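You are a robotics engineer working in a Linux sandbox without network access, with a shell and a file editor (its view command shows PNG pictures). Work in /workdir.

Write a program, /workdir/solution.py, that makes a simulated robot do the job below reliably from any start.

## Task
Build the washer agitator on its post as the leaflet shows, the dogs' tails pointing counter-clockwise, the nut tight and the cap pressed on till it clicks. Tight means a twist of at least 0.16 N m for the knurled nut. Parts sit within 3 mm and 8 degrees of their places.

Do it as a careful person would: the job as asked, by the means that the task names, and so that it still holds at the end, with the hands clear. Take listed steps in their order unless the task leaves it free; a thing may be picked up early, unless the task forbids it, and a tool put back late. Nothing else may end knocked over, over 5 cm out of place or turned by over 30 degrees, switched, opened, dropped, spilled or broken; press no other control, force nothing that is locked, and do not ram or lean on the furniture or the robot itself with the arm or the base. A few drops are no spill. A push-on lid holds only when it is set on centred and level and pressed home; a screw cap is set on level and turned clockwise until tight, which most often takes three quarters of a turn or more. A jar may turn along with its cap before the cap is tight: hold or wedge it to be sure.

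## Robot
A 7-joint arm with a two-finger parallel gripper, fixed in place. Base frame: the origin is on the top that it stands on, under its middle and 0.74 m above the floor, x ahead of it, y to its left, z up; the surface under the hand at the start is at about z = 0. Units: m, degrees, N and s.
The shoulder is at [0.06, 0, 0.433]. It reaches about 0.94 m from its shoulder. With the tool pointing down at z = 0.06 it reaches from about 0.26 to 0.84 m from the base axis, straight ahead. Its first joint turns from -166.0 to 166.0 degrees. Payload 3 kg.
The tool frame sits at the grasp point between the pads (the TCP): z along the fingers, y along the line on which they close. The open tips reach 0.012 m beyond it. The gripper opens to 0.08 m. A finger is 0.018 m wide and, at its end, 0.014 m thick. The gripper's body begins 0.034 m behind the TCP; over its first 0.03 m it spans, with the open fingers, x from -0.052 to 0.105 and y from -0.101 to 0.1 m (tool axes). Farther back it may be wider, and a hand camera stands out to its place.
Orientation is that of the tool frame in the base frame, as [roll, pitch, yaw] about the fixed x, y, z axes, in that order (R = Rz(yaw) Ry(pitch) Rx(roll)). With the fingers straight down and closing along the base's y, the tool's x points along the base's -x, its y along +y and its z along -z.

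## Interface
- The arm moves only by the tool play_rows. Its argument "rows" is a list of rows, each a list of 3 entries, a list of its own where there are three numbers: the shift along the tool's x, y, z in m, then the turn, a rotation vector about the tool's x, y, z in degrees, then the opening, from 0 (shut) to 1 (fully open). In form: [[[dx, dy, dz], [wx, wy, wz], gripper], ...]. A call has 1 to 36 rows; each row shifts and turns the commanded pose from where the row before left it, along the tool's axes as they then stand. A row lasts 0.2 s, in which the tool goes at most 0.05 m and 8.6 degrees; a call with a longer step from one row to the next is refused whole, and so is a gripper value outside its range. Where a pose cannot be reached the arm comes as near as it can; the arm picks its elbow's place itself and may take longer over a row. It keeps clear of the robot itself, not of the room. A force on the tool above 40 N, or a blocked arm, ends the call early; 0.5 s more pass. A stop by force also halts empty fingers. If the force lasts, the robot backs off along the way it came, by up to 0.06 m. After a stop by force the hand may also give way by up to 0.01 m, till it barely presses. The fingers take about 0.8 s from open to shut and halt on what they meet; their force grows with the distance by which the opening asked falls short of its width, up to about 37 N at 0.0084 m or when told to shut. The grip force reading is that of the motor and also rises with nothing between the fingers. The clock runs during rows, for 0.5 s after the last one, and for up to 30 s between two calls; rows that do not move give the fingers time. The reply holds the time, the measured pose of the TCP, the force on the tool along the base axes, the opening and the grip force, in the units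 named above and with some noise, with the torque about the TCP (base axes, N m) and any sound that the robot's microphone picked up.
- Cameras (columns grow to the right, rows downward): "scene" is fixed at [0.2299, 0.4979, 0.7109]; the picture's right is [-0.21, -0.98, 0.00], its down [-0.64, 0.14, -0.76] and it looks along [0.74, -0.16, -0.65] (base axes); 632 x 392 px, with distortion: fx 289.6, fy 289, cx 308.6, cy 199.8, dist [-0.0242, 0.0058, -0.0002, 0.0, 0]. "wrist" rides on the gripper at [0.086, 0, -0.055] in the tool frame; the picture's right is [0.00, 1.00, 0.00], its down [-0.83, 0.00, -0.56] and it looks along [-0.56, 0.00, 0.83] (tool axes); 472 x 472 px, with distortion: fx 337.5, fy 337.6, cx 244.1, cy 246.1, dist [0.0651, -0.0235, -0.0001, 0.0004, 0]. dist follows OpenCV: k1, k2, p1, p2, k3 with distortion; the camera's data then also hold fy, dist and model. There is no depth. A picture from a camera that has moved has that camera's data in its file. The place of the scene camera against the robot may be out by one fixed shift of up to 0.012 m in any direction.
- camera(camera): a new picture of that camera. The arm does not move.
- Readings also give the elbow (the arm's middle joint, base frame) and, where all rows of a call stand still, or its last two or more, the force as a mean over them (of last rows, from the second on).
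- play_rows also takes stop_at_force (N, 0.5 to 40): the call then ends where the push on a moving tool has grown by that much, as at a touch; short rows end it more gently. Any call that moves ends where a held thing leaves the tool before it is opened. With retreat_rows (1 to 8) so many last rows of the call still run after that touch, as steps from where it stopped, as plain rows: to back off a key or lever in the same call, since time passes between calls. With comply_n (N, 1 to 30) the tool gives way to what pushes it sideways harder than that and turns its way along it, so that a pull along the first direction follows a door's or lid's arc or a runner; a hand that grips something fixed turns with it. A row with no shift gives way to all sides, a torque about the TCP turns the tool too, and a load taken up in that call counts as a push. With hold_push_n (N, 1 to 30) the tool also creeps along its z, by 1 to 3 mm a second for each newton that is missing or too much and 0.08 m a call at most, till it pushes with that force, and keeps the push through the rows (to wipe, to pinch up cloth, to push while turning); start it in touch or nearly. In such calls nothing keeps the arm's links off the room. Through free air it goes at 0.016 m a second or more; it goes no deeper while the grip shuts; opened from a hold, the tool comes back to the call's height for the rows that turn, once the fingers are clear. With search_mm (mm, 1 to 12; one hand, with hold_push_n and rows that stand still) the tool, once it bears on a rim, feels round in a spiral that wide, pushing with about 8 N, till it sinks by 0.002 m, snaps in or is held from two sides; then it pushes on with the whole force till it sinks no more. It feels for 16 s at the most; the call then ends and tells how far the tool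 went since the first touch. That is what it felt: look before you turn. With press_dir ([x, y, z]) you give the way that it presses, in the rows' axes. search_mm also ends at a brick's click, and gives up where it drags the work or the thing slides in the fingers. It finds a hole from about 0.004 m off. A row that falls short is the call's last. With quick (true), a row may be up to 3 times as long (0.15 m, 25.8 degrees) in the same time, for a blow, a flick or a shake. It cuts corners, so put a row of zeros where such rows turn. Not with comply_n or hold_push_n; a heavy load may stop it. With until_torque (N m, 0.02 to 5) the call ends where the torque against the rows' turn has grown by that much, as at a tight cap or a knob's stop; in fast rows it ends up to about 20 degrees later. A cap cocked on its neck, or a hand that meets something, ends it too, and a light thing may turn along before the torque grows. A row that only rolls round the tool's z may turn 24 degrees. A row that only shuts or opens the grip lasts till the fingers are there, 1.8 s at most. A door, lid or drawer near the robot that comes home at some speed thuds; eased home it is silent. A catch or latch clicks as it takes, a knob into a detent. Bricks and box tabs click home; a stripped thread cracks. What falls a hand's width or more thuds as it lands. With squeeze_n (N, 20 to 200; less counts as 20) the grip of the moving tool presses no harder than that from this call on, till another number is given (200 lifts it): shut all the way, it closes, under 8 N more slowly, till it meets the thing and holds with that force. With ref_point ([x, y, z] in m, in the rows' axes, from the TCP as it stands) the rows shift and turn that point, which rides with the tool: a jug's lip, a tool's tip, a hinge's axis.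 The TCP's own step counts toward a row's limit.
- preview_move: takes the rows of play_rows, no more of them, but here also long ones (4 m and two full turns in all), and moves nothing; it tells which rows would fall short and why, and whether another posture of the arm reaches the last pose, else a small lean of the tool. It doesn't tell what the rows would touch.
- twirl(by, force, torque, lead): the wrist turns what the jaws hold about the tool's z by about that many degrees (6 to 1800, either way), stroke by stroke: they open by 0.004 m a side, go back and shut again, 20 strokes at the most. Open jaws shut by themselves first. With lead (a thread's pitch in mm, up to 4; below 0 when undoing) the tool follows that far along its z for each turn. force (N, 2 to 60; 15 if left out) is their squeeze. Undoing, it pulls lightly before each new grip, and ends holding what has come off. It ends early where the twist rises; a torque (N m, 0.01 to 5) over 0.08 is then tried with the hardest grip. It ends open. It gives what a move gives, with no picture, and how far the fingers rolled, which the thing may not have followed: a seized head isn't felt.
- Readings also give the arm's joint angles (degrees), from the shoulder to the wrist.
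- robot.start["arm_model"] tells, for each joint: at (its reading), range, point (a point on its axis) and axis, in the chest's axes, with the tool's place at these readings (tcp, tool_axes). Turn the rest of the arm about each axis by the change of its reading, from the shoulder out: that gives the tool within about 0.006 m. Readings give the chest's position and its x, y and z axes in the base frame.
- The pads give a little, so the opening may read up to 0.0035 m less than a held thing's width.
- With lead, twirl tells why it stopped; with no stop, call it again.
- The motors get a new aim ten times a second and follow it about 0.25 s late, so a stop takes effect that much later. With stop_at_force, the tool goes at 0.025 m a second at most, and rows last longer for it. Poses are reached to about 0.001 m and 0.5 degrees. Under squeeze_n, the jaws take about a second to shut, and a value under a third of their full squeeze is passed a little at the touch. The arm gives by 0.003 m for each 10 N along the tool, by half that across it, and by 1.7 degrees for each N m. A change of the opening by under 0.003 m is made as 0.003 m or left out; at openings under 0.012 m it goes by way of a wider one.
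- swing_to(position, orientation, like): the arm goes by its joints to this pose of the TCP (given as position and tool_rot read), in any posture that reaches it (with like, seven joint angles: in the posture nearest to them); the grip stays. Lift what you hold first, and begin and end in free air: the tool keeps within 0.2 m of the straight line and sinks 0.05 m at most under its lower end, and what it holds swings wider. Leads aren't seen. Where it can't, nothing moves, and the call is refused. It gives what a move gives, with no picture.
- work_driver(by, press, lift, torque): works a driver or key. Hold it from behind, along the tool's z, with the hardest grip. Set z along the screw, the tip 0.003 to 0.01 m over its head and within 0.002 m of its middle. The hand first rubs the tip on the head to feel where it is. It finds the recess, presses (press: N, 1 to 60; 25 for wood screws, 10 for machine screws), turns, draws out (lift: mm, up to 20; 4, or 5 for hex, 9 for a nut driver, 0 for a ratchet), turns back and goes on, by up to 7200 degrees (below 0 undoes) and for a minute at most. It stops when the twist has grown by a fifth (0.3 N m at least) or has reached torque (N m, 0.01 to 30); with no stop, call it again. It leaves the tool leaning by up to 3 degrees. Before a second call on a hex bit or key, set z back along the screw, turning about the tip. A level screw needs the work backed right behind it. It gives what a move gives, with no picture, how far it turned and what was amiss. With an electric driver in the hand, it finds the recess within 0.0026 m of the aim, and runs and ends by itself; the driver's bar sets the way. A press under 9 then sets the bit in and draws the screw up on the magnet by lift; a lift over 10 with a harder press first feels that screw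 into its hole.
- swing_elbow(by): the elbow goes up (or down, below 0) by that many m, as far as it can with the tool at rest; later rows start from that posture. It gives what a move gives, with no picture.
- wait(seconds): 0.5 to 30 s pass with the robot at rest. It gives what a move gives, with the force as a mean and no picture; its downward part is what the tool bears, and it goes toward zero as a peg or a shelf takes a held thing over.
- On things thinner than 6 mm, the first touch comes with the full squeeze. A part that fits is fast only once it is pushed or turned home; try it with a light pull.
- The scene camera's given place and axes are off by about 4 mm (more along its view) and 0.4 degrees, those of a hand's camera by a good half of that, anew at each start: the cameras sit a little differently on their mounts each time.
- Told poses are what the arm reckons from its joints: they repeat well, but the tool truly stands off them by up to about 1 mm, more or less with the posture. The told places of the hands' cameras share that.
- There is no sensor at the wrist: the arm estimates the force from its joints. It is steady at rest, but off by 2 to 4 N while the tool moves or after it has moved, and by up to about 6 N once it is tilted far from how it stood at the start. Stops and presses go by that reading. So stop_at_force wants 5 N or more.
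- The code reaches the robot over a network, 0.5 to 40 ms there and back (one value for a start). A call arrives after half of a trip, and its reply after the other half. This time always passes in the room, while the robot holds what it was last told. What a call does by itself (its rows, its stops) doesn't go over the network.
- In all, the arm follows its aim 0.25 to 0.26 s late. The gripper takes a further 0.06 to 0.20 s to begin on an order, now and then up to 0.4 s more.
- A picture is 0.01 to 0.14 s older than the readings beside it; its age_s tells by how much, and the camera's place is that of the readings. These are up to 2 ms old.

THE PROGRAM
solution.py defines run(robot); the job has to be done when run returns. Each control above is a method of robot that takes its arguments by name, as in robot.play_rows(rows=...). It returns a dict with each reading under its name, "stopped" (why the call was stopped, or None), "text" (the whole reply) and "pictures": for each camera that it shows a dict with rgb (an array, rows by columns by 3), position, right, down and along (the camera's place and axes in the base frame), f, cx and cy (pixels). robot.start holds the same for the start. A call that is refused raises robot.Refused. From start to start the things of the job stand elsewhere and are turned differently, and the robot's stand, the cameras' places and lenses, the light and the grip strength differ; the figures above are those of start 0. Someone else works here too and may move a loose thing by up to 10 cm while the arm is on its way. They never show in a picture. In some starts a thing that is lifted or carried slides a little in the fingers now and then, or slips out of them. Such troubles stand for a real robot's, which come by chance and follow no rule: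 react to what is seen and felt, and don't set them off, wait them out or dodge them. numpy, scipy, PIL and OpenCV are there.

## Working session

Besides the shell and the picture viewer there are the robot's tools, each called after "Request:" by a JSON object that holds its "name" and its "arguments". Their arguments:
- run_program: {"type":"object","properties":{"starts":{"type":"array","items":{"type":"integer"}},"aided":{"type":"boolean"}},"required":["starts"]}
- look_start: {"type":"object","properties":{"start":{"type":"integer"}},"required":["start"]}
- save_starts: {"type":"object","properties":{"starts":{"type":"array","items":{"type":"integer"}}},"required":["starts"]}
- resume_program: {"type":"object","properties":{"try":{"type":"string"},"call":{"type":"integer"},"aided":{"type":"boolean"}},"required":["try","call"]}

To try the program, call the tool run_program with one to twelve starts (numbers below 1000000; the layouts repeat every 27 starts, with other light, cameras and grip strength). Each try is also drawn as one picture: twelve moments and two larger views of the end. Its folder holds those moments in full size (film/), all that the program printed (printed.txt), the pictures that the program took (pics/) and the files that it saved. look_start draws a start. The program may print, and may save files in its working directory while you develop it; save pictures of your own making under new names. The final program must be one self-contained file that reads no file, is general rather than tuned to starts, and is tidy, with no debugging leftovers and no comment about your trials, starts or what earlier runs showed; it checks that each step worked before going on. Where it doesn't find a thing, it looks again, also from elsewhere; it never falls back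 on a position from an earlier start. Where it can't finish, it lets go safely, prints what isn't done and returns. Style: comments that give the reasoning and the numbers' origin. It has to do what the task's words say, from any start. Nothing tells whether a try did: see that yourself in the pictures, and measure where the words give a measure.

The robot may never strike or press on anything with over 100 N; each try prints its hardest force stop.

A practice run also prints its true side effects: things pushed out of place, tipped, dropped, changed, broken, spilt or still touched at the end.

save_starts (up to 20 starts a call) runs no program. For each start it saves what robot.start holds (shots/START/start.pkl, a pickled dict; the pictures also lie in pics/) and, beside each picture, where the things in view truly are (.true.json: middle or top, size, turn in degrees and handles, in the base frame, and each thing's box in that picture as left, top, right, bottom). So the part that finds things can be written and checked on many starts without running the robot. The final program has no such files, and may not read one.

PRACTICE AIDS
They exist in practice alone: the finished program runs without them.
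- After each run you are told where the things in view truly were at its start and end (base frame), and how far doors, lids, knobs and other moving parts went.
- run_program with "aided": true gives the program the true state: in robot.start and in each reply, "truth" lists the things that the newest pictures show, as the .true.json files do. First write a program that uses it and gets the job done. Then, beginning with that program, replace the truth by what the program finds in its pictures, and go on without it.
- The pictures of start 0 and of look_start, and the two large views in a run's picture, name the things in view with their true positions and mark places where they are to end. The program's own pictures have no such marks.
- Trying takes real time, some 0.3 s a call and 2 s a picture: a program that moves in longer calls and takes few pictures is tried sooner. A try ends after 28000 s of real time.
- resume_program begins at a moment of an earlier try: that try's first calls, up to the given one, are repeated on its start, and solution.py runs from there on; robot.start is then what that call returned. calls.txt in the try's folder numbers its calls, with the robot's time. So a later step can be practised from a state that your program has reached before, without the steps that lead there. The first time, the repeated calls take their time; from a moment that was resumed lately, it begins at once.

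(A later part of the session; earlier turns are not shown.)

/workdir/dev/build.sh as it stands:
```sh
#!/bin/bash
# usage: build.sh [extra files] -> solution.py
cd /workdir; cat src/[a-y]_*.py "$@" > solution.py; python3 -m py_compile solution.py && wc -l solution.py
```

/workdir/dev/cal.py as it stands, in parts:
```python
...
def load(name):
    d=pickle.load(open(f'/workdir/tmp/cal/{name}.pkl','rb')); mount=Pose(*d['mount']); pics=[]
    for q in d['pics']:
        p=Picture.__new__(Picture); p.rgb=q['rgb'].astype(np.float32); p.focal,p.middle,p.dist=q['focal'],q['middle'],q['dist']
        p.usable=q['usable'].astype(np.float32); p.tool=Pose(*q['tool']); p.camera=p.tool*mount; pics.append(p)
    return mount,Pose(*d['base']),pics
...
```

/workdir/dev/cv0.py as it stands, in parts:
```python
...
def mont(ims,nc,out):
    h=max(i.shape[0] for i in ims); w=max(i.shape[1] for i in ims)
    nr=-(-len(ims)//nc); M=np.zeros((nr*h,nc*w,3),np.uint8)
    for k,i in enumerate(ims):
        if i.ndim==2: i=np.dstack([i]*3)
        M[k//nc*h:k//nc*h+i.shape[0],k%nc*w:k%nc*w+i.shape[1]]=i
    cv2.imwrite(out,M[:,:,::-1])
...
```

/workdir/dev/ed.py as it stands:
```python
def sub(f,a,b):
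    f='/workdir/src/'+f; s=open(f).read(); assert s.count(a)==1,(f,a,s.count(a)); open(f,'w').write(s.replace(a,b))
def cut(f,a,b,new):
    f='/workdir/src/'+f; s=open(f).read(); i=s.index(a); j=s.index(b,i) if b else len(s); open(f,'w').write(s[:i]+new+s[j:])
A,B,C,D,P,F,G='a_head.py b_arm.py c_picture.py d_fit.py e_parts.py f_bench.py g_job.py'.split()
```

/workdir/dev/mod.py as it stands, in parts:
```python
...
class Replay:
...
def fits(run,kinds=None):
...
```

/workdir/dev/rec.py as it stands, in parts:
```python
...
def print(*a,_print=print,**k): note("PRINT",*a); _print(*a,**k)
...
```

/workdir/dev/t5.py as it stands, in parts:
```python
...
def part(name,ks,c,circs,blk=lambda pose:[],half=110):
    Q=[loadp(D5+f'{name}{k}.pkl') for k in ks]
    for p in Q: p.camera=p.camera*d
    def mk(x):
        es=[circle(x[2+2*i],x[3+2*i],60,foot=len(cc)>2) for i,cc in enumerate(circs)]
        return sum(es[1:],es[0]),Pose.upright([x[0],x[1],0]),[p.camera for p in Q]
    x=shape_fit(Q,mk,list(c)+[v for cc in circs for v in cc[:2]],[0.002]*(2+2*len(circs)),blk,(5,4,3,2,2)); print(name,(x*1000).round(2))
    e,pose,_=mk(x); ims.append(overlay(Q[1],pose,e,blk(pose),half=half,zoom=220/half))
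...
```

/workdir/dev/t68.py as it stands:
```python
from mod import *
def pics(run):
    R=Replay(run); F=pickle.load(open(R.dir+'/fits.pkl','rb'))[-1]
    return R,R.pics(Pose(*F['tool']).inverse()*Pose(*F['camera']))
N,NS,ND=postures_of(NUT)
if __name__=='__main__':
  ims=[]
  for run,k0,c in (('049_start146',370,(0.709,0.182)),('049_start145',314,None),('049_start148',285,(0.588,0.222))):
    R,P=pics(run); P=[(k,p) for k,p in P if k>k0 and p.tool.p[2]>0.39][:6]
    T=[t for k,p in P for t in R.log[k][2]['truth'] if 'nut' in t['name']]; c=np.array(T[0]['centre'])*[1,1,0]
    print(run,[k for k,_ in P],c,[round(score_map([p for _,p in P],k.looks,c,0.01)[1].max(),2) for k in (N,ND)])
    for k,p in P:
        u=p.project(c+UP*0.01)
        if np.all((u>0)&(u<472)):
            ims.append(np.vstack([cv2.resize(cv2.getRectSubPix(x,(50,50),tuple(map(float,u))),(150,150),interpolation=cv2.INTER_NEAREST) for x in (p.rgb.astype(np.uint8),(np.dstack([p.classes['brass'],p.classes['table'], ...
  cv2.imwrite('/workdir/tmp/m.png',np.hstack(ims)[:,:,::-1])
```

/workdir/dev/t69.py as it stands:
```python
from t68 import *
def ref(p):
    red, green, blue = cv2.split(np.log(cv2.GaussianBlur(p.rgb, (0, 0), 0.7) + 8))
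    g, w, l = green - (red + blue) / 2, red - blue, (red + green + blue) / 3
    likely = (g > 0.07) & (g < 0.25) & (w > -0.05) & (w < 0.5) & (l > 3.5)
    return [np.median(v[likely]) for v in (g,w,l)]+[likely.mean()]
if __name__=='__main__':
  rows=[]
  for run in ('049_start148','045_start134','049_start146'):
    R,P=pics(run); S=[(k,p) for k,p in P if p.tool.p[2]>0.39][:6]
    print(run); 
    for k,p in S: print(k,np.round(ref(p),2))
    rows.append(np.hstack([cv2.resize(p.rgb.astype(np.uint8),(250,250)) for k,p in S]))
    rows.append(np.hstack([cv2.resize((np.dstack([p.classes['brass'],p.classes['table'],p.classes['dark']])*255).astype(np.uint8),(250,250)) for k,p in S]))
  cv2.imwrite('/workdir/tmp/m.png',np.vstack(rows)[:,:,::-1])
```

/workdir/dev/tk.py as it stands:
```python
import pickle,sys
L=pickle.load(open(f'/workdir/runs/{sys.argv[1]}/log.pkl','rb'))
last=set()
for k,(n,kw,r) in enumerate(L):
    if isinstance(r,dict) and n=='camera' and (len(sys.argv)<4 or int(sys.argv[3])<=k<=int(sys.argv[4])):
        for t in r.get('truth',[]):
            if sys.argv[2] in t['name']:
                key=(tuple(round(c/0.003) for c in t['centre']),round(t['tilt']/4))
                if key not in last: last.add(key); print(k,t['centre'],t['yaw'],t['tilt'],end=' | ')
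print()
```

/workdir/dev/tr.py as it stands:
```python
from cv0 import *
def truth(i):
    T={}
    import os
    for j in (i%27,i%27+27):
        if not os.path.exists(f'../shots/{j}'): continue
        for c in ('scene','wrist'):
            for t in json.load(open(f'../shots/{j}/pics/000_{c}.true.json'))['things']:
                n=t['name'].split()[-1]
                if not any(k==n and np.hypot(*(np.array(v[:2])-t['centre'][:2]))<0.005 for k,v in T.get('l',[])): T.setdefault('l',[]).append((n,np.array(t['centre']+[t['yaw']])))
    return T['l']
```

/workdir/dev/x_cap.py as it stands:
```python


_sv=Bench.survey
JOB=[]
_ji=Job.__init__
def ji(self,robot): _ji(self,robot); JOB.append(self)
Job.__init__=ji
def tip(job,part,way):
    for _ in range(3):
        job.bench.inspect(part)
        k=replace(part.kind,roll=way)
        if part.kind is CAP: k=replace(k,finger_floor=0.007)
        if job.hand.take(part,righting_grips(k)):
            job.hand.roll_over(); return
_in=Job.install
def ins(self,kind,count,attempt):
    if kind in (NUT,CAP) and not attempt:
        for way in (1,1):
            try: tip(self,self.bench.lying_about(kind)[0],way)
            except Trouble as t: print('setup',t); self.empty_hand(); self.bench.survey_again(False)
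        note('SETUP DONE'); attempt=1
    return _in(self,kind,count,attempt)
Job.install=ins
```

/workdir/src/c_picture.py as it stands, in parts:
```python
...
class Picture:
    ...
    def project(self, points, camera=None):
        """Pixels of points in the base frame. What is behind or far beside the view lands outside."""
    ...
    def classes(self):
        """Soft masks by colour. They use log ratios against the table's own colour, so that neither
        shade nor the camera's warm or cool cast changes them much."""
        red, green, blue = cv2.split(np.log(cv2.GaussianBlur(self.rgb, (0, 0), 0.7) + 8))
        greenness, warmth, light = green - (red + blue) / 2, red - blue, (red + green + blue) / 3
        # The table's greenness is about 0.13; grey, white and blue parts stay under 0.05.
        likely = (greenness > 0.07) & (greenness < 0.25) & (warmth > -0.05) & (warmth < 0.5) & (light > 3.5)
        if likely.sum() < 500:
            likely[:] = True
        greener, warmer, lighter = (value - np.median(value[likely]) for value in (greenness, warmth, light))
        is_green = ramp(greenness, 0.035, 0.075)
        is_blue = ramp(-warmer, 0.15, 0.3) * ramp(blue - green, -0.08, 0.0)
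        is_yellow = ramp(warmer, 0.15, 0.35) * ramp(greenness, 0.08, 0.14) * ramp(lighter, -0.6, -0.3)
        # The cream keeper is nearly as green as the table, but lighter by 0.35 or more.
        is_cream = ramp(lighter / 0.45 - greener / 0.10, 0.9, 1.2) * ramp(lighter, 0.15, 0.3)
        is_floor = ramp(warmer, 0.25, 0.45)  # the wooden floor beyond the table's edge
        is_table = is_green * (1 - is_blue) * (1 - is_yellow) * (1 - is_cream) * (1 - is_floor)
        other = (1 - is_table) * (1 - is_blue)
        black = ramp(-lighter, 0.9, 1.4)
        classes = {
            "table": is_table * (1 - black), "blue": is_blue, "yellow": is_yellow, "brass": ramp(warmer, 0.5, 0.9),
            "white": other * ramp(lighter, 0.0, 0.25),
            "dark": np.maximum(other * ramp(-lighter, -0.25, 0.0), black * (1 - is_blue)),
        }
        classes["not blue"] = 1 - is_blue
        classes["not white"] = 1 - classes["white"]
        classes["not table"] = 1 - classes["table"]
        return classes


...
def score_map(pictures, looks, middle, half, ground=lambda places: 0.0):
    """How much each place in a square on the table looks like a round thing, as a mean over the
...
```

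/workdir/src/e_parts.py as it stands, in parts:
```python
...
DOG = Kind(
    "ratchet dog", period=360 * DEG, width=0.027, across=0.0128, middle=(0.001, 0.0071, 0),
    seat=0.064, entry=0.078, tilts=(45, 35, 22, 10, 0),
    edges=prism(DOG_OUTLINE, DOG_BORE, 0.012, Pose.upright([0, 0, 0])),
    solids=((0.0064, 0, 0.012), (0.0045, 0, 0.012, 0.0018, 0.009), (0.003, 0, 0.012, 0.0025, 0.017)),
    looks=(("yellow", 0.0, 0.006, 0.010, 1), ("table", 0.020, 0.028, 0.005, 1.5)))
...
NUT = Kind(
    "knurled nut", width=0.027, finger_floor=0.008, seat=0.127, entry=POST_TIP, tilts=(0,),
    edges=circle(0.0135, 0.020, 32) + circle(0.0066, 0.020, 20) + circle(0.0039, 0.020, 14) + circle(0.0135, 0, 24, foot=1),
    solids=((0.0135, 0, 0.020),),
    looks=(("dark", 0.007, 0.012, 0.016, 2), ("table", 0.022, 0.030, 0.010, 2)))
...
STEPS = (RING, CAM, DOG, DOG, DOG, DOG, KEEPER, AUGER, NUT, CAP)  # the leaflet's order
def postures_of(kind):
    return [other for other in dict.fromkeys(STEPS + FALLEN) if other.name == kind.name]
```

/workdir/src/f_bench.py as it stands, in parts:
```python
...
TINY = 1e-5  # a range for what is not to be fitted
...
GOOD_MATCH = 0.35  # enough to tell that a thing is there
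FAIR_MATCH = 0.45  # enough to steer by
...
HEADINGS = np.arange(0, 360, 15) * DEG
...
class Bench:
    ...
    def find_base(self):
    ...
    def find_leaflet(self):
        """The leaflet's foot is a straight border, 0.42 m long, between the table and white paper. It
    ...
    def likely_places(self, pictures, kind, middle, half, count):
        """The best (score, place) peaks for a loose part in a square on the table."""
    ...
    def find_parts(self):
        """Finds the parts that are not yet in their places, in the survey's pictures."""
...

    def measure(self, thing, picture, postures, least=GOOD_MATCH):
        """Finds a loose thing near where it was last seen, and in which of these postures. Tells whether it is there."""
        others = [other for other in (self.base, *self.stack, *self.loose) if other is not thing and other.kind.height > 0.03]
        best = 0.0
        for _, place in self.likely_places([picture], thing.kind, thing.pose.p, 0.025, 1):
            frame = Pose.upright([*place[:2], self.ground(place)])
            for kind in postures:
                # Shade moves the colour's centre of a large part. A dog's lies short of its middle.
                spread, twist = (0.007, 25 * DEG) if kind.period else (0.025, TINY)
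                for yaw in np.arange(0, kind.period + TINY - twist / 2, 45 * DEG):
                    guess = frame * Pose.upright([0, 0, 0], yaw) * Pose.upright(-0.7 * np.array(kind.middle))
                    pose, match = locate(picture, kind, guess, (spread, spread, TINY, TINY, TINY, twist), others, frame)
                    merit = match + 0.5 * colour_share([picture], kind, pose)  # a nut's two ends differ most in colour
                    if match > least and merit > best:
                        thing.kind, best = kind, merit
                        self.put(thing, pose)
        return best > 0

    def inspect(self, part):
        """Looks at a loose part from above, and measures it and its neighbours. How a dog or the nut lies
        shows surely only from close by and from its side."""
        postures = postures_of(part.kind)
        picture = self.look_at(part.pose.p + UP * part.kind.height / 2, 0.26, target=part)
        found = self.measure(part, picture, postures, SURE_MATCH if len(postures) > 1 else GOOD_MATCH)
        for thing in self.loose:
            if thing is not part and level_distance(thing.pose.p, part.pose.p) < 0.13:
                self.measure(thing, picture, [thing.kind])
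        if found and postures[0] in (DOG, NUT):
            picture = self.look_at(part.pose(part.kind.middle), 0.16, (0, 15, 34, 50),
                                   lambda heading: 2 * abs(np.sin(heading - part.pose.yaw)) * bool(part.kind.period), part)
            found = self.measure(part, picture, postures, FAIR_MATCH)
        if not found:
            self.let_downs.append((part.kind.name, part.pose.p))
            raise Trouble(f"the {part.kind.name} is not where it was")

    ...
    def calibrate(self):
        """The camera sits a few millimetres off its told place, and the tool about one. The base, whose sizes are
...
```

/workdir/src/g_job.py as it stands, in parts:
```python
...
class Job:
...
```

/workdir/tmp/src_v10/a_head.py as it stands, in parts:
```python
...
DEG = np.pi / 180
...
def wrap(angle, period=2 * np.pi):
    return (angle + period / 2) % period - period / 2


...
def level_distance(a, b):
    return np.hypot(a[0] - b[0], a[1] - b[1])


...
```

```bash
cd /workdir/dev; cp -r ../src ../tmp/src_v11; cat > t72.py <<'EOF'
# replay of the survey and of the inspections: colour scores at the true parts and at the best false peaks
import sys
from t68 import *
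from multiprocessing import Pool
def one(d):
    run=os.path.basename(d); R=Replay(run); job=Job(R); b=job.bench
    try: b.find_base(); b.find_leaflet(); b.find_parts(); b.calibrate()
    except Exception as e: return run,str(e)
    T=[]
    for k,(n,kw,r) in enumerate(R.log[:R.k]):
        if not isinstance(r,str):
            for t in r.get('truth',[]):
                if not any(u['name']==t['name'] and level_distance(u['centre'],t['centre'])<0.01 for u in T): T.append(t)
    res={}
    for kind in dict.fromkeys(STEPS):
        tt=[t for t in T if kind.name in t['name']]
        peaks=b.likely_places(b.survey_pictures,kind,b.base.pose.p,0.58,8)
        good=[max([v for v,p in peaks if level_distance(p,t['centre'])<0.02],default=0) for t in tt]
        bad=max([v for v,p in peaks if all(level_distance(p,t['centre'])>0.03 for t in T)],default=0)
        res[kind.name]=(min(good,default=np.nan),bad)
    return run,res
if __name__=='__main__':
    runs={}
    for d in sorted(glob.glob('/workdir/runs/04[0-9]_*')): runs[d.split('start')[1]]=d
    with Pool(2) as p: out=p.map(one,list(runs.values()))
    pickle.dump(out,open('/workdir/tmp/'+sys.argv[1],'wb'))
    for run,res in out:
        if isinstance(res,str): print(run,res)
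    out=[(r,x) for r,x in out if not isinstance(x,str)]
    for name in out[0][1]:
        v=np.array([x[name] for _,x in out]); m=v[:,0]-v[:,1]; o=np.argsort(m)[:4]
        print(name,'true min',np.sort(v[:,0])[:4].round(2),'med',np.nanmedian(v[:,0]).round(2),'false max',np.sort(v[:,1])[-3:].round(2),'worst',[(out[i][0][9:],v[i].round(2).tolist()) for i in o])
EOF
export OMP_NUM_THREADS=1 OPENBLAS_NUM_THREADS=1; time python3 t72.py old.pkl
python3 - <<'EOF'
from ed import *
sub(C,"""        # The table's greenness is about 0.13; grey, white and blue parts stay under 0.05.
        likely = (greenness > 0.07) & (greenness < 0.25) & (warmth > -0.05) & (warmth < 0.5) & (light > 3.5)
""","""        # The table's greenness is about 0.15; grey, white and blue parts stay under 0.05. Under any cast, the
        # table is hardly redder than green, but the wooden floor is.
        likely = (greenness > 0.07) & (greenness < 0.3) & (warmth > -0.3) & (red - green < 0.05) & (light > 3.5)
""")
EOF
time python3 t72.py new.pkl
```

```text
bearing ring true min [0.46 0.56 0.56 0.57] med 0.96 false max [0.35 0.37 0.37] worst [('148', [0.46, 0.29]), ('132', [0.56, 0.34]), ('78', [0.56, 0.35]), ('105', [0.57, 0.34])]
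ratchet cam true min [0.67 0.68 0.68 0.71] med 0.93 false max [0.06 0.07 0.07] worst [('137', [0.67, 0.04]), ('127', [0.68, 0.04]), ('136', [0.68, 0.04]), ('81', [0.71, 0.04])]
ratchet dog true min [0.52 0.52 0.55 0.56] med 0.86 false max [0.12 0.21 0.25] worst [('146', [0.52, 0.01]), ('100', [0.52, 0.0]), ('139', [0.55, 0.01]), ('88', [0.6, 0.06])]
dog keeper true min [0.52 0.8  0.85 0.88] med 0.97 false max [0.32 0.33 0.34] worst [('139', [0.52, 0.15]), ('125', [0.8, 0.21]), ('90', [0.85, 0.24]), ('88', [0.96, 0.34])]
spiral auger true min [0. 0. 0. 0.] med 0.92 false max [0.59 0.59 0.76] worst [('78', [0.0, 0.5]), ('107', [0.0, 0.5]), ('93', [0.0, 0.48]), ('131', [0.0, 0.45])]
knurled nut true min [0.32 0.46 0.66 0.68] med 0.86 false max [0.48 0.53 0.54] worst [('148', [0.32, 0.26]), ('99', [0.66, 0.54]), ('136', [0.46, 0.16]), ('116', [0.9, 0.53])]
cap true min [0.44 0.45 0.45 0.46] med 0.98 false max [0.3  0.31 0.36] worst [('83', [0.64, 0.36]), ('94', [0.45, 0.16]), ('67', [0.45, 0.15]), ('148', [0.44, 0.14])]
Still running in the background as job /tmp/bash_jobs.1000/04e012a56cdf (pid 12628).
real	8m54.587s
user	15m54.774s
sys	0m26.259s
```

```bash
tail -8 /tmp/bash_jobs.1000/04e012a56cdf/stdout; cd /workdir/dev; python3 - <<'EOF'
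import pickle
D=pickle.load(open('/workdir/tmp/surveys.pkl','rb'))
for r in D:
    if r.endswith(('start78','start107','start93')): print(r,D[r][1]['spiral auger'])
EOF
cd ../runs; grep -h -m2 "parts" 04*_start78/notes.txt 04*_start107/notes.txt 04*_start93/notes.txt
```

```text
041_start91 a move was cut short (out of reach)
bearing ring true min [0.56 0.56 0.57 0.75] med 0.96 false max [0.35 0.37 0.37] worst [('132', [0.56, 0.35]), ('78', [0.56, 0.35]), ('105', [0.57, 0.34]), ('131', [0.75, 0.34])]
ratchet cam true min [0.67 0.68 0.7  0.73] med 0.93 false max [0.05 0.07 0.07] worst [('137', [0.67, 0.04]), ('127', [0.68, 0.04]), ('81', [0.7, 0.04]), ('148', [0.73, 0.04])]
ratchet dog true min [0.51 0.52 0.55 0.56] med 0.85 false max [0.13 0.14 0.23] worst [('100', [0.51, 0.0]), ('146', [0.52, 0.01]), ('139', [0.55, 0.01]), ('88', [0.61, 0.06])]
dog keeper true min [0.53 0.79 0.85 0.88] med 0.97 false max [0.33 0.34 0.34] worst [('139', [0.53, 0.15]), ('125', [0.79, 0.21]), ('90', [0.85, 0.24]), ('88', [0.96, 0.34])]
spiral auger true min [0. 0. 0. 0.] med 0.92 false max [0.59 0.59 0.76] worst [('78', [0.0, 0.5]), ('107', [0.0, 0.5]), ('93', [0.0, 0.48]), ('134', [0.0, 0.46])]
knurled nut true min [0.56 0.66 0.67 0.69] med 0.86 false max [0.47 0.53 0.54] worst [('99', [0.66, 0.53]), ('116', [0.9, 0.54]), ('148', [0.56, 0.21]), ('145', [0.85, 0.47])]
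cap true min [0.44 0.45 0.45 0.46] med 0.97 false max [0.3  0.31 0.36] worst [('83', [0.64, 0.36]), ('148', [0.44, 0.15]), ('94', [0.45, 0.16]), ('67', [0.45, 0.15])]
040_start78 {'name': 'spiral auger', 'centre': [0.268, -0.05, 0.041], 'size': [0.105, 0.116, 0.082], 'yaw': -8.0, 'tilt': 0, 'foot_top_z': [0.0, 0.082]}
042_start93 {'name': 'spiral auger', 'centre': [0.205, 0.011, 0.041], 'size': [0.105, 0.116, 0.082], 'yaw': -16.0, 'tilt': 0, 'foot_top_z': [0.0, 0.082]}
043_start107 {'name': 'spiral auger', 'centre': [0.347, 0.029, 0.041], 'size': [0.105, 0.116, 0.082], 'yaw': 39.0, 'tilt': 0, 'foot_top_z': [0.0, 0.082]}
  parts cap[346 170]  dog[722 -102]  dog[587 173]  dog[473 132]  dog[797 -76] eper[879 163]  cam[684 -19]  nut[383 -122] uger[289 -45] ring[563 267]
  parts cap[344 169]  dog[725 -103]  dog[802 -76]  dog[588 173]  dog[473 131]  nut[383 -124] eper[883 165]  cam[686 -19] uger[288 -47] ring[563 268]
  parts uger[363 42] cap[351 191]  dog[805 292] eper[576 -42]  cam[524 333]  dog[644 330]  dog[609 287] ring[690 130]  nut[431 256]  dog[834 240]
  parts cap[350 188]  dog[607 289]  dog[641 331] eper[579 -41] uger[365 38] ring[690 133]  dog[804 297]  cam[520 334]  nut[428 254]  dog[832 245]
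  parts cap[331 173] eper[768 -4]  dog[399 150]  cam[523 -130] ring[597 68]  dog[711 162]  dog[591 -22] uger[228 12]  nut[343 79]  dog[606 140]
  parts cap[330 174]  dog[399 150] eper[768 -4] ring[597 68]  dog[711 162]  cam[523 -131]  dog[591 -22] uger[226 11]  nut[342 79]  dog[606 140]
```

```bash
cd /workdir/dev; cat > t73.py <<'EOF'
from mod import *
from multiprocessing import Pool
def one(d):
    run=os.path.basename(d); out=[]
    for f in fits(run):
        if f['who']!='bench_measure' or f['match']<0.35: continue
        kind=f['kind']; p=f['picture']
        v=max(score_map([p],k.looks,f['pose'].p,0.02)[1].max() for k in postures_of(kind))
        T=[t for t in f['truth'] or [] if kind.name in t['name']]
        err=min([level_distance(t['centre'],f['pose'].p) for t in T],default=9)
        out.append((run,f['i'],kind.name,round(f['match'],2),round(v,2),round(err,3),round(level_distance(p.project(f['pose'].p),(236,236)))))
    return out
if __name__=='__main__':
    with Pool(2) as p: out=sum(p.map(one,sorted(glob.glob('/workdir/runs/04[4-9]_*'))),[])
    print(len(out))
    print('true, low'); 
    for o in sorted([o for o in out if o[5]<0.02],key=lambda o:o[4])[:14]: print(o)
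    print('false'); 
    for o in sorted([o for o in out if o[5]>=0.02],key=lambda o:o[4])[:40]: print(o)
EOF
export OMP_NUM_THREADS=1 OPENBLAS_NUM_THREADS=1; time python3 t73.py
```

```text
993
true, low
('045_start139', 86, 'dog keeper', 1.0, np.float64(0.03), np.float64(0.001), 142)
('045_start131', 15, 'ratchet dog', 0.52, np.float64(0.04), np.float64(0.006), 155)
('045_start139', 85, 'ratchet dog', 1.0, np.float64(0.07), np.float64(0.007), 14)
('049_start146', 271, 'knurled nut', 1.0, np.float64(0.09), np.float64(0.0), 15)
('049_start148', 229, 'knurled nut', 0.68, np.float64(0.19), np.float64(0.007), 2)
('049_start148', 294, 'knurled nut', 0.59, np.float64(0.22), np.float64(0.019), 26)
('049_start148', 125, 'knurled nut', 0.86, np.float64(0.23), np.float64(0.0), 21)
('049_start149', 200, 'knurled nut', 1.0, np.float64(0.26), np.float64(0.0), 12)
('049_start144', 55, 'dog keeper', 1.0, np.float64(0.28), np.float64(0.001), 130)
('044_start117', 56, 'dog keeper', 1.0, np.float64(0.29), np.float64(0.001), 130)
('049_start148', 228, 'knurled nut', 0.93, np.float64(0.29), np.float64(0.0), 8)
('045_start138', 90, 'knurled nut', 0.89, np.float64(0.3), np.float64(0.001), 117)
('049_start148', 249, 'knurled nut', 0.89, np.float64(0.3), np.float64(0.0), 9)
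('048_start143', 64, 'ratchet dog', 1.0, np.float64(0.31), np.float64(0.008), 137)
false
('049_start148', 146, 'knurled nut', 0.64, np.float64(0.0), np.float64(0.731), 52)
('049_start148', 168, 'knurled nut', 0.57, np.float64(0.0), np.float64(0.727), 45)
('049_start148', 271, 'knurled nut', 0.65, np.float64(0.0), np.float64(0.757), 55)
('049_start148', 147, 'knurled nut', 0.59, np.float64(0.01), np.float64(0.707), 42)
('049_start148', 272, 'knurled nut', 0.53, np.float64(0.02), np.float64(0.724), 85)
('049_start146', 252, 'knurled nut', 0.41, np.float64(0.07), np.float64(0.315), 24)
('049_start148', 126, 'knurled nut', 0.46, np.float64(0.13), np.float64(0.021), 37)
('049_start148', 187, 'knurled nut', 0.61, np.float64(0.13), np.float64(0.213), 22)
('049_start148', 209, 'knurled nut', 0.58, np.float64(0.13), np.float64(0.338), 26)
('049_start148', 188, 'knurled nut', 0.51, np.float64(0.15), np.float64(0.238), 68)
('049_start148', 250, 'knurled nut', 0.67, np.float64(0.16), np.float64(0.036), 64)
('049_start146', 233, 'knurled nut', 0.46, np.float64(0.32), np.float64(0.298), 11)
('049_start146', 214, 'knurled nut', 0.44, np.float64(0.34), np.float64(0.31), 5)
('047_start140', 23, 'cap', 0.48, np.float64(0.4), np.float64(0.022), 50)
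('047_start140', 29, 'cap', 0.52, np.float64(0.4), np.float64(0.022), 52)
('047_start140', 35, 'cap', 0.5, np.float64(0.4), np.float64(0.022), 51)
('045_start134', 195, 'cap', 0.74, np.float64(0.89), 9, 13)
real	0m13.663s
user	0m17.449s
sys	0m7.794s
```

```bash
cd /workdir/dev; cat > t74.py <<'EOF'
from t69 import *
ims=[]
for run,i in (('045_start139',86),('045_start139',85),('045_start131',15),('049_start146',271),('044_start117',56)):
    f=[f for f in fits(run) if f['i']==i][0]; p=f['picture']
    red, green, blue = cv2.split(np.log(cv2.GaussianBlur(p.rgb, (0, 0), 0.7) + 8))
    g, w, l = green - (red + blue) / 2, red - blue, (red + green + blue) / 3
    m=(g > 0.07) & (g < 0.3) & (w > -0.3) & (red - green < 0.05) & (l > 3.5); print(run,i,m.mean().round(2),[np.median(v[m]).round(2) for v in (g,w,l)])
    c=p.classes
    ims.append(np.vstack([cv2.resize(x,(300,300)) for x in (p.rgb.astype(np.uint8),(np.dstack([c['white'],c['table'],c['dark']])*255).astype(np.uint8),(np.dstack([c['yellow'],m,c['blue']])*255).astype(np.uint8))]))
cv2.imwrite('/workdir/tmp/m.png',np.hstack(ims)[:,:,::-1])
EOF
python3 t74.py
```

```text
045_start139 86 0.7 [np.float32(0.11), np.float32(0.25), np.float32(5.2)]
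045_start139 85 0.7 [np.float32(0.11), np.float32(0.25), np.float32(5.2)]
045_start131 15 0.64 [np.float32(0.18), np.float32(0.13), np.float32(4.64)]
049_start146 271 0.84 [np.float32(0.13), np.float32(0.13), np.float32(5.07)]
044_start117 56 0.57 [np.float32(0.16), np.float32(0.19), np.float32(4.99)]
```

View /workdir/tmp/m.png

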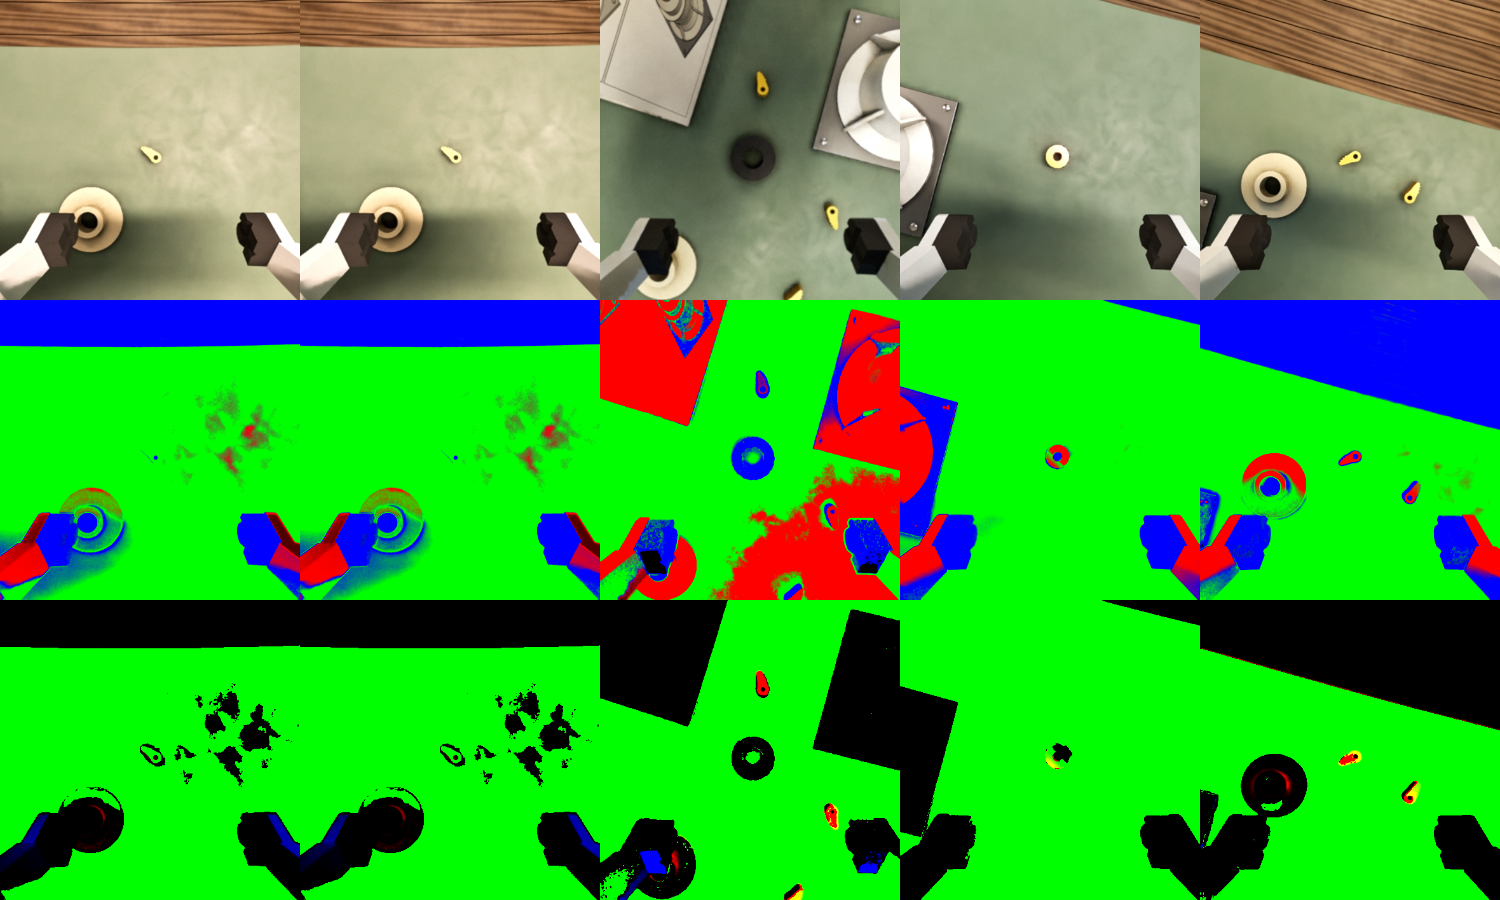

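```bash
cd /workdir; dev/build.sh dev/rec.py dev/x_cap.py
```

```text
1957 solution.py
```

Request:
{"name": "run_program", "arguments": {"starts": [148,136,150,151], "aided": true}}

```text
start 148: the program ran to its end; ended at 869 s after 488 calls; force stops 0; side effects: none; picture: runs/050_start148/film.png
truly, at the start (base frame, m): bearing ring middle [0.783, 0.082, 0.005], turned 82.0 degrees; ratchet cam middle [0.637, 0.079, 0.017], turned -59.0 degrees; ratchet dog middle [0.488, 0.182, 0.006], turned -67.0 degrees; ratchet dog middle [0.789, -0.001, 0.006], turned 124.0 degrees; ratchet dog middle [0.733, 0.196, 0.006], turned 37.0 degrees; ratchet dog middle [0.772, -0.119, 0.006], turned -128.0 degrees; dog keeper middle [0.648, -0.062, 0.008], turned -48.0 degrees; spiral auger middle [0.3, 0.05, 0.041], turned -78.0 degrees; knurled nut middle [0.319, -0.126, 0.01], turned -50.0 degrees; agitator cap middle [0.173, 0.098, 0.016], turned 67.0 degrees
truly, at the end (base frame, m): spiral auger middle [0.49, -0.015, 0.091], turned -93.0 degrees; agitator cap middle [0.49, -0.02, 0.141], turned 179.0 degrees; leaflet middle [0.417, -0.352, 0.133], turned -170.0 degrees
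Fitting the ratchet dog: the ratchet dog is not where it was.
setup the fingers did not close on the knurled nut
setup the cap can't be made out in the hand
The agitator is built.
calls 489 real 623 cpu 75

start 136: the program ran to its end; ended at 917 s after 513 calls; force stops 0; side effects: none; picture: runs/050_start136/film.png
truly, at the start (base frame, m): bearing ring middle [0.779, 0.159, 0.005], turned 9.0 degrees; ratchet cam middle [0.505, 0.199, 0.017], turned -9.0 degrees; ratchet dog middle [0.887, 0.116, 0.006], turned 137.0 degrees; ratchet dog middle [0.728, 0.096, 0.006], turned -177.0 degrees; ratchet dog middle [0.831, 0.047, 0.006], turned 39.0 degrees; ratchet dog middle [0.725, -0.052, 0.006], turned -120.0 degrees; dog keeper middle [0.597, -0.145, 0.008], turned 66.0 degrees; spiral auger middle [0.378, 0.007, 0.041], turned -111.0 degrees; knurled nut middle [0.696, 0.0, 0.01], turned 126.0 degrees; agitator cap middle [0.38, 0.219, 0.016], turned -161.0 degrees
truly, at the end (base frame, m): spiral auger middle [0.541, 0.035, 0.091], turned -111.0 degrees; agitator cap middle [0.539, 0.03, 0.141], turned -60.0 degrees; leaflet middle [0.565, -0.328, 0.133], turned -178.0 degrees
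The agitator is built.
calls 514 real 670 cpu 78

start 150: the program ran to its end; ended at 931 s after 512 calls; force stops 0; side effects: none; picture: runs/050_start150/film.png
truly, at the start (base frame, m): bearing ring middle [0.843, 0.18, 0.005], turned 137.0 degrees; ratchet cam middle [0.593, -0.012, 0.017], turned -87.0 degrees; ratchet dog middle [0.667, 0.347, 0.006], turned 111.0 degrees; ratchet dog middle [0.456, 0.25, 0.006], turned 16.0 degrees; ratchet dog middle [0.684, 0.069, 0.006], turned 50.0 degrees; ratchet dog middle [0.609, 0.297, 0.006], turned 45.0 degrees; dog keeper middle [0.461, -0.028, 0.008], turned 131.0 degrees; spiral auger middle [0.26, 0.074, 0.041], turned -112.0 degrees; knurled nut middle [0.501, 0.311, 0.01], turned -93.0 degrees; agitator cap middle [0.271, 0.222, 0.016], turned -154.0 degrees
truly, at the end (base frame, m): spiral auger middle [0.443, 0.136, 0.091], turned -112.0 degrees; agitator cap middle [0.441, 0.13, 0.141], turned -118.0 degrees; leaflet middle [0.561, -0.197, 0.133], turned -179.0 degrees
Fitting the ratchet dog: the ratchet dog is not where it was.
setup the knurled nut is not where it was
The agitator is built.
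calls 513 real 682 cpu 85

start 151: the program ran to its end; ended at 999 s after 537 calls; force stops 0; side effects: none; picture: runs/050_start151/film.png
truly, at the start (base frame, m): bearing ring middle [0.598, -0.007, 0.005], turned -37.0 degrees; ratchet cam middle [0.558, -0.114, 0.017], turned 163.0 degrees; ratchet dog middle [0.628, 0.151, 0.006], turned -42.0 degrees; ratchet dog middle [0.715, -0.004, 0.006], turned 55.0 degrees; ratchet dog middle [0.384, -0.092, 0.006], turned -12.0 degrees; ratchet dog middle [0.563, 0.177, 0.006], turned 110.0 degrees; dog keeper middle [0.855, -0.012, 0.008], turned 132.0 degrees; spiral auger middle [0.259, 0.045, 0.041], turned 177.0 degrees; knurled nut middle [0.307, 0.18, 0.01], turned -150.0 degrees; agitator cap middle [0.431, 0.204, 0.016], turned 108.0 degrees
truly, at the end (base frame, m): spiral auger middle [0.445, 0.028, 0.091], turned 158.0 degrees; agitator cap middle [0.439, 0.03, 0.141], turned -59.0 degrees; leaflet middle [0.434, -0.307, 0.133], turned -175.0 degrees
setup the fingers did not close on the knurled nut
Fitting the knurled nut: the knurled nut is not where it was.
Fitting the knurled nut: the fingers did not close on the knurled nut.
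The agitator is built.
calls 538 real 737 cpu 85
```

```bash
cd /workdir/runs; for r in 050_start151 050_start148; do echo == $r; grep -n -B14 "did not close" $r/notes.txt | grep -v "PRINT\|swing\|TROUBLE in pick\|TROUBLE in inst" | cut -c1-220 | head -60; done
```

```text
== 050_start151
366-  #269 play_ 1  t403.6 p[689.8 59.5 82.9] F[0.8, -0.6, 0.2] o79.8 g0.0  
367-inspect knurled nut
369- L128 #271 ed nut m0.91 p[650.3 59.7 0.1] yaw-0.5 lean0.0 d[0.6 0.1 0.0] r[-0.   0.  -0.5] postures 0.60 0.91 0.63
371- L129 #273 ed nut m0.83 p[646.6 56.9 0.1] yaw89.9 lean0.0 d[-0.6 -2.1 -0.0] r[ 0.   0.  -0.1] postures 0.46 0.83 0.45
372-pick knurled nut 
373-  grip cost 3.3 heading -90 tilt 45
374-  #274 play_ 1  t412.6 p[647.1 59.5 74.1] F[1.1, -1.1, -0.5] o45.0 g0.1  
376- L130 #276 ed nut m0.49 p[647.6 58.8 0.1] yaw-88.9 lean0.0 d[-1.9 1.0 0.0] r[-0.  -0.   1.2]
377-  #277 play_ 17 {'stop_at_force': 8} t418.5 p[647.4 58.5 19.6] F[0.3, -2.1, 2.2] o45.0 g0.0  
378- L131 #278 ed nut m0.57 p[647.8 55.0 0.1] yaw-90.9 lean0.0 d[3.8 0.1 -0.0] r[-0.   0.  -2.1]
379-  #279 play_ 1  t420.2 p[647.4 58.6 19.7] F[0.4, -2.1, 2.4] o19.8 g41.8  
--
479-  parts cap[430 203]  nut[646 59]
480-inspect knurled nut
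482- L171 #345 ed nut m0.92 p[647.8 60.2 0.1] yaw-179.1 lean0.0 d[0.8 0.1 0.0] r[-0.   0.   0.9] postures 0.52 0.92 0.48
484- L172 #347 ed nut m0.79 p[643.6 57.0 0.1] yaw90.4 lean0.0 d[-2.5 -1.5 -0.0] r[ 0.  -0.   0.4] postures 0.38 0.79 0.49
485-pick knurled nut 
486-  grip cost 3.8 heading 90 tilt 45
487-  #348 play_ 1  t530.7 p[644.5 60.1 73.9] F[1.1, -0.2, 0.4] o44.6 g0.2  
489- L173 #350 ed nut m0.36 p[645.1 53.8 0.1] yaw-88.4 lean0.0 d[3.3 1.5 -0.0] r[-0.   0.   1.3]
490-  #351 play_ 17 {'stop_at_force': 8} t536.8 p[644.4 53.6 19.5] F[1.6, 0.5, -0.9] o44.6 g0.0  
491- L174 #352 ed nut m0.36 p[645.2 49.9 0.1] yaw-93.7 lean0.0 d[3.9 0.0 0.0] r[ 0.   0.  -5.3]
492-  #353 play_ 1  t538.0 p[644.3 53.8 19.7] F[1.0, 0.9, 0.9] o19.8 g42.2  
== 050_start148
386-  #281 play_ 1  t413.5 p[728.6 20.2 79.8] F[-0.6, -0.2, -1.1] o80.1 g0.0  
387-inspect knurled nut
389- L136 #283 ed nut m0.78 p[772.5 27.8 0.1] yaw-89.3 lean0.0 d[2.2 4.6 -0.0] r[-0.   0.   0.7] postures 0.50 0.78 0.44
391- L137 #285 ed nut m0.68 p[764.7 21.5 0.1] yaw89.8 lean0.0 d[5.6 -2.2 0.0] r[ 0.   0.  -0.2] postures 0.45 0.68 0.50
392-pick knurled nut 
393-  grip cost 3.3 heading 90 tilt 45
394-  #286 play_ 1  t420.7 p[768.6 24.1 77.4] F[0.8, 0.5, 1.0] o45.0 g0.0  
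396- L138 #288 ed nut m0.39 p[765.2 19.1 0.1] yaw91.7 lean0.0 d[-2.4 -0.5 0.0] r[ 0.  -0.   1.9]
397-  #289 play_ 17 {'stop_at_force': 8} t426.5 p[764.8 18.9 19.3] F[-1.1, 0.9, 2.5] o45.0 g0.1  
398- L139 #290 ed nut m0.49 p[768.7 22.7 0.1] yaw86.8 lean0.0 d[3.5 -3.7 -0.0] r[ 0.   0.  -4.9]
399-  #291 play_ 1  t427.7 p[764.8 18.8 19.3] F[-1.2, 0.8, 2.7] o19.8 g40.8  
```

```bash
cd /workdir/dev; cat sh.py | head -20; python3 sh.py 050_start151 128 129 130 131 171 172 173 174; python3 tk.py 050_start151 nut | tail -12
```

```text
import sys,glob,pickle,cv2
from cv0 import mont
d=sys.argv[1] if '/' in sys.argv[1] else sorted(glob.glob(f'/workdir/runs/{sys.argv[1]}*'))[-1]; S=pickle.load(open(d+'/shots.pkl','rb'))
ks=[]
for a in sys.argv[2:]:
    ks+=list(range(int(a.split('-')[0]),int(a.split('-')[1])+1)) if '-' in a else [int(a)]
ims=[cv2.imdecode(S[k],1)[:,:,::-1] for k in ks if k<len(S)]
if len(ims)>8: ims=[cv2.resize(i,(300,300),interpolation=cv2.INTER_AREA) for i in ims]
mont(ims,min(len(ims),4 if len(ims)<=8 else 5),'/workdir/tmp/m.png')
3 [0.307, 0.18, 0.01] -150.0 0 | 262 [0.336, 0.196, 0.046] -150.0 0 | 271 [0.65, 0.06, 0.014] 93.0 90 | 286 [0.648, 0.06, 0.014] -179.0 90 | 359 [0.644, 0.06, 0.014] -179.0 90 | 386 [0.661, 0.06, 0.062] 172.0 90 | 393 [0.66, 0.161, 0.01] -90.0 0 | 403 [0.66, 0.161, 0.062] -90.0 0 | 407 [0.44, 0.029, 0.172] 30.0 0 | 410 [0.44, 0.03, 0.156] 30.0 0 | 413 [0.44, 0.03, 0.144] 30.0 0 | 422 [0.44, 0.03, 0.137] 30.0 0 | 
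```

View /workdir/tmp/m.png

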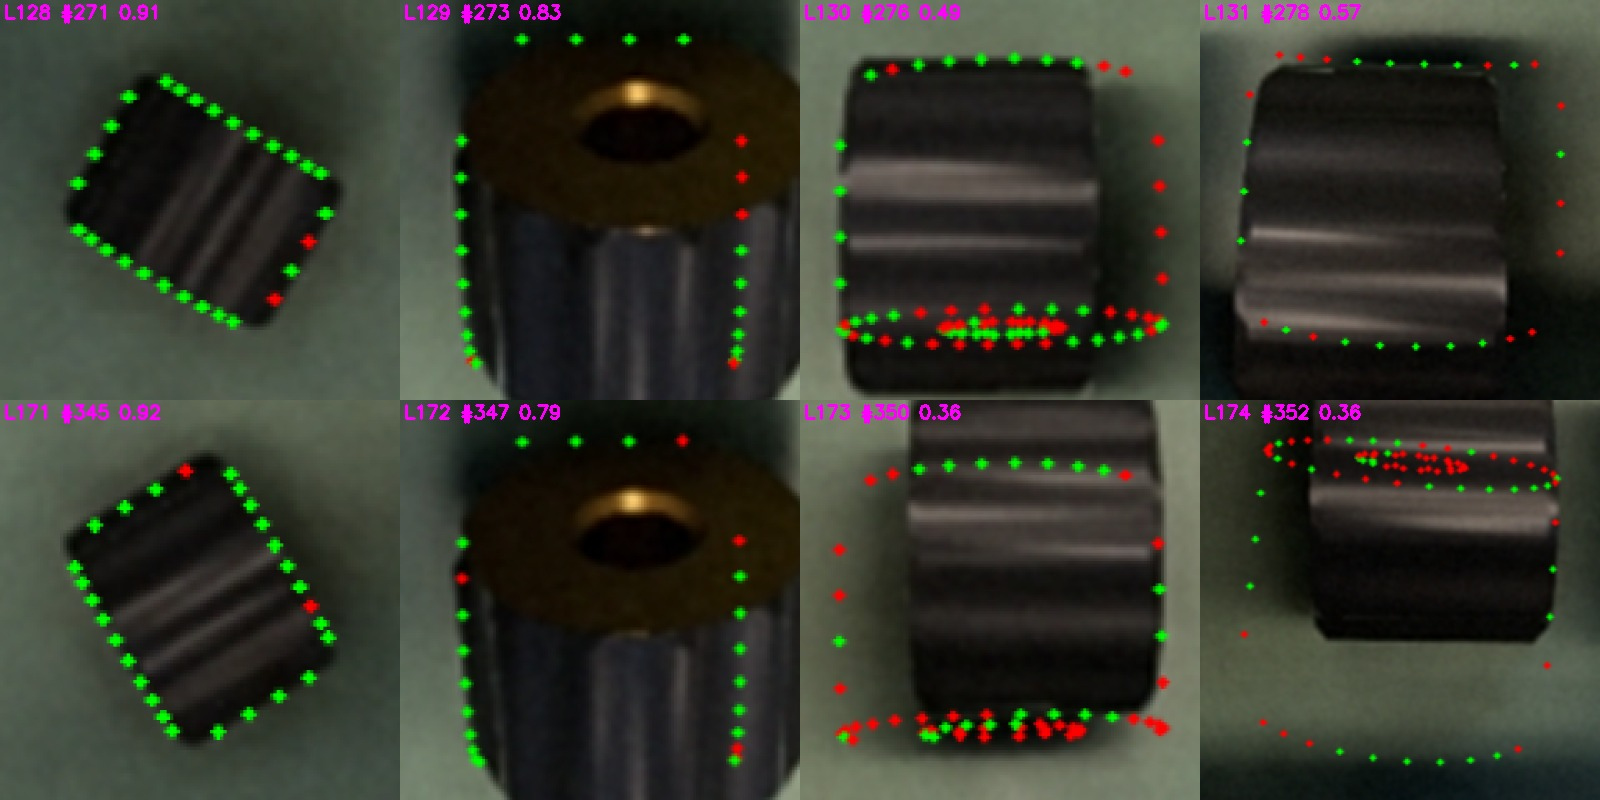

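```bash
cd /workdir/dev; python3 - <<'EOF'
from ed import *
sub(F,"def measure(self, thing, picture, postures, least=GOOD_MATCH):","def measure(self, thing, picture, postures, least=GOOD_MATCH, yaws=HEADINGS[::3]):")
sub(F,"for yaw in np.arange(0, kind.period + TINY - twist / 2, 45 * DEG):","for yaw in yaws[:max(1, round(kind.period / (45 * DEG)))]:")
sub(F,'''Looks at a loose part from above, and measures it and its neighbours. How a dog or the nut lies
        shows surely only from close by and from its side."""''','''Looks at a loose part from above, and measures it and its neighbours. That shows along which line
        a dog or the nut lies, but which side is up shows surely only from close by and at a slant."""''')
sub(F,"""            found = self.measure(part, picture, postures, FAIR_MATCH)
""","""            yaws = part.pose.yaw + np.array([0, np.pi]) if part.kind.oblong else HEADINGS[::3]
            found = self.measure(part, picture, postures, FAIR_MATCH, yaws)
""")
EOF
cat > t75.py <<'EOF'
# second looks at dogs and nuts: does the axis of the first look agree with the truth, and what does the restricted search give
from mod import *
from multiprocessing import Pool
def one(d):
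    run=os.path.basename(d); out=[]; Fs=[f for f in fits(run) if f['who']=='bench_measure' and f['kind'] in (DOG,NUT)]
    for f in Fs:
        p=f['picture']
        if np.linalg.norm(p.camera.p-f['pose'].p)>0.2: continue
        prev=[g for g in Fs if g['k']<f['k'] and g['kind'] is f['kind'] and level_distance(g['pose'].p,f['pose'].p)<0.02]
        if not prev: continue
        g=prev[-1]; dy=wrap(f['pose'].yaw-g['pose'].yaw,np.pi)/DEG
        out.append((run,g['i'],f['i'],f['kind'].name,round(g['match'],2),round(f['match'],2),round(dy)))
    return out
if __name__=='__main__':
    with Pool(2) as p: out=sum(p.map(one,sorted(glob.glob('/workdir/runs/04[0-9]_*')+glob.glob('/workdir/runs/050_*'))),[])
    print(len(out))
    for o in out:
        if abs(o[-1])>8: print(o)
EOF
python3 t75.py
```

```text
540
('045_start136', 37, 40, 'ratchet dog', 1.0, 0.5, -38)
('045_start136', 47, 49, 'ratchet dog', 1.0, 0.58, 62)
('045_start136', 80, 82, 'ratchet dog', 0.67, 0.99, 18)
('045_start136', 98, 100, 'ratchet dog', 0.73, 0.97, 18)
('048_start140', 46, 47, 'knurled nut', 0.82, 0.76, -90)
('048_start141', 55, 57, 'knurled nut', 0.89, 0.75, 90)
('049_start144', 173, 174, 'knurled nut', 0.85, 0.83, -85)
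('049_start145', 155, 156, 'knurled nut', 0.99, 0.79, -83)
('049_start146', 276, 277, 'knurled nut', 0.81, 0.82, 88)
('049_start147', 189, 190, 'knurled nut', 0.79, 0.83, 90)
('049_start148', 228, 229, 'knurled nut', 0.93, 0.68, 89)
('049_start148', 293, 294, 'knurled nut', 0.89, 0.59, -85)
('050_start136', 146, 147, 'knurled nut', 0.79, 0.88, 90)
('050_start150', 141, 142, 'knurled nut', 0.79, 0.72, -87)
('050_start151', 128, 129, 'knurled nut', 0.91, 0.83, -90)
('050_start151', 150, 151, 'knurled nut', 0.93, 0.77, 89)
('050_start151', 171, 172, 'knurled nut', 0.92, 0.79, 89)
```

```bash
cd /workdir/dev; python3 - <<'EOF'
import pickle,cv2,numpy as np
from cv0 import mont
ims=[]
L=(('048_start140',46),('049_start144',173),('049_start146',276),('049_start147',189),('050_start136',146),('050_start150',141))
for o in (0,1):
  for r,i in L:
    S=pickle.load(open(f'/workdir/runs/{r}/shots.pkl','rb')); ims.append(cv2.resize(cv2.imdecode(S[i+o],1)[:,:,::-1],(250,250),interpolation=cv2.INTER_AREA))
mont(ims,6,'/workdir/tmp/m.png')
EOF
```

```text
(no output)
```

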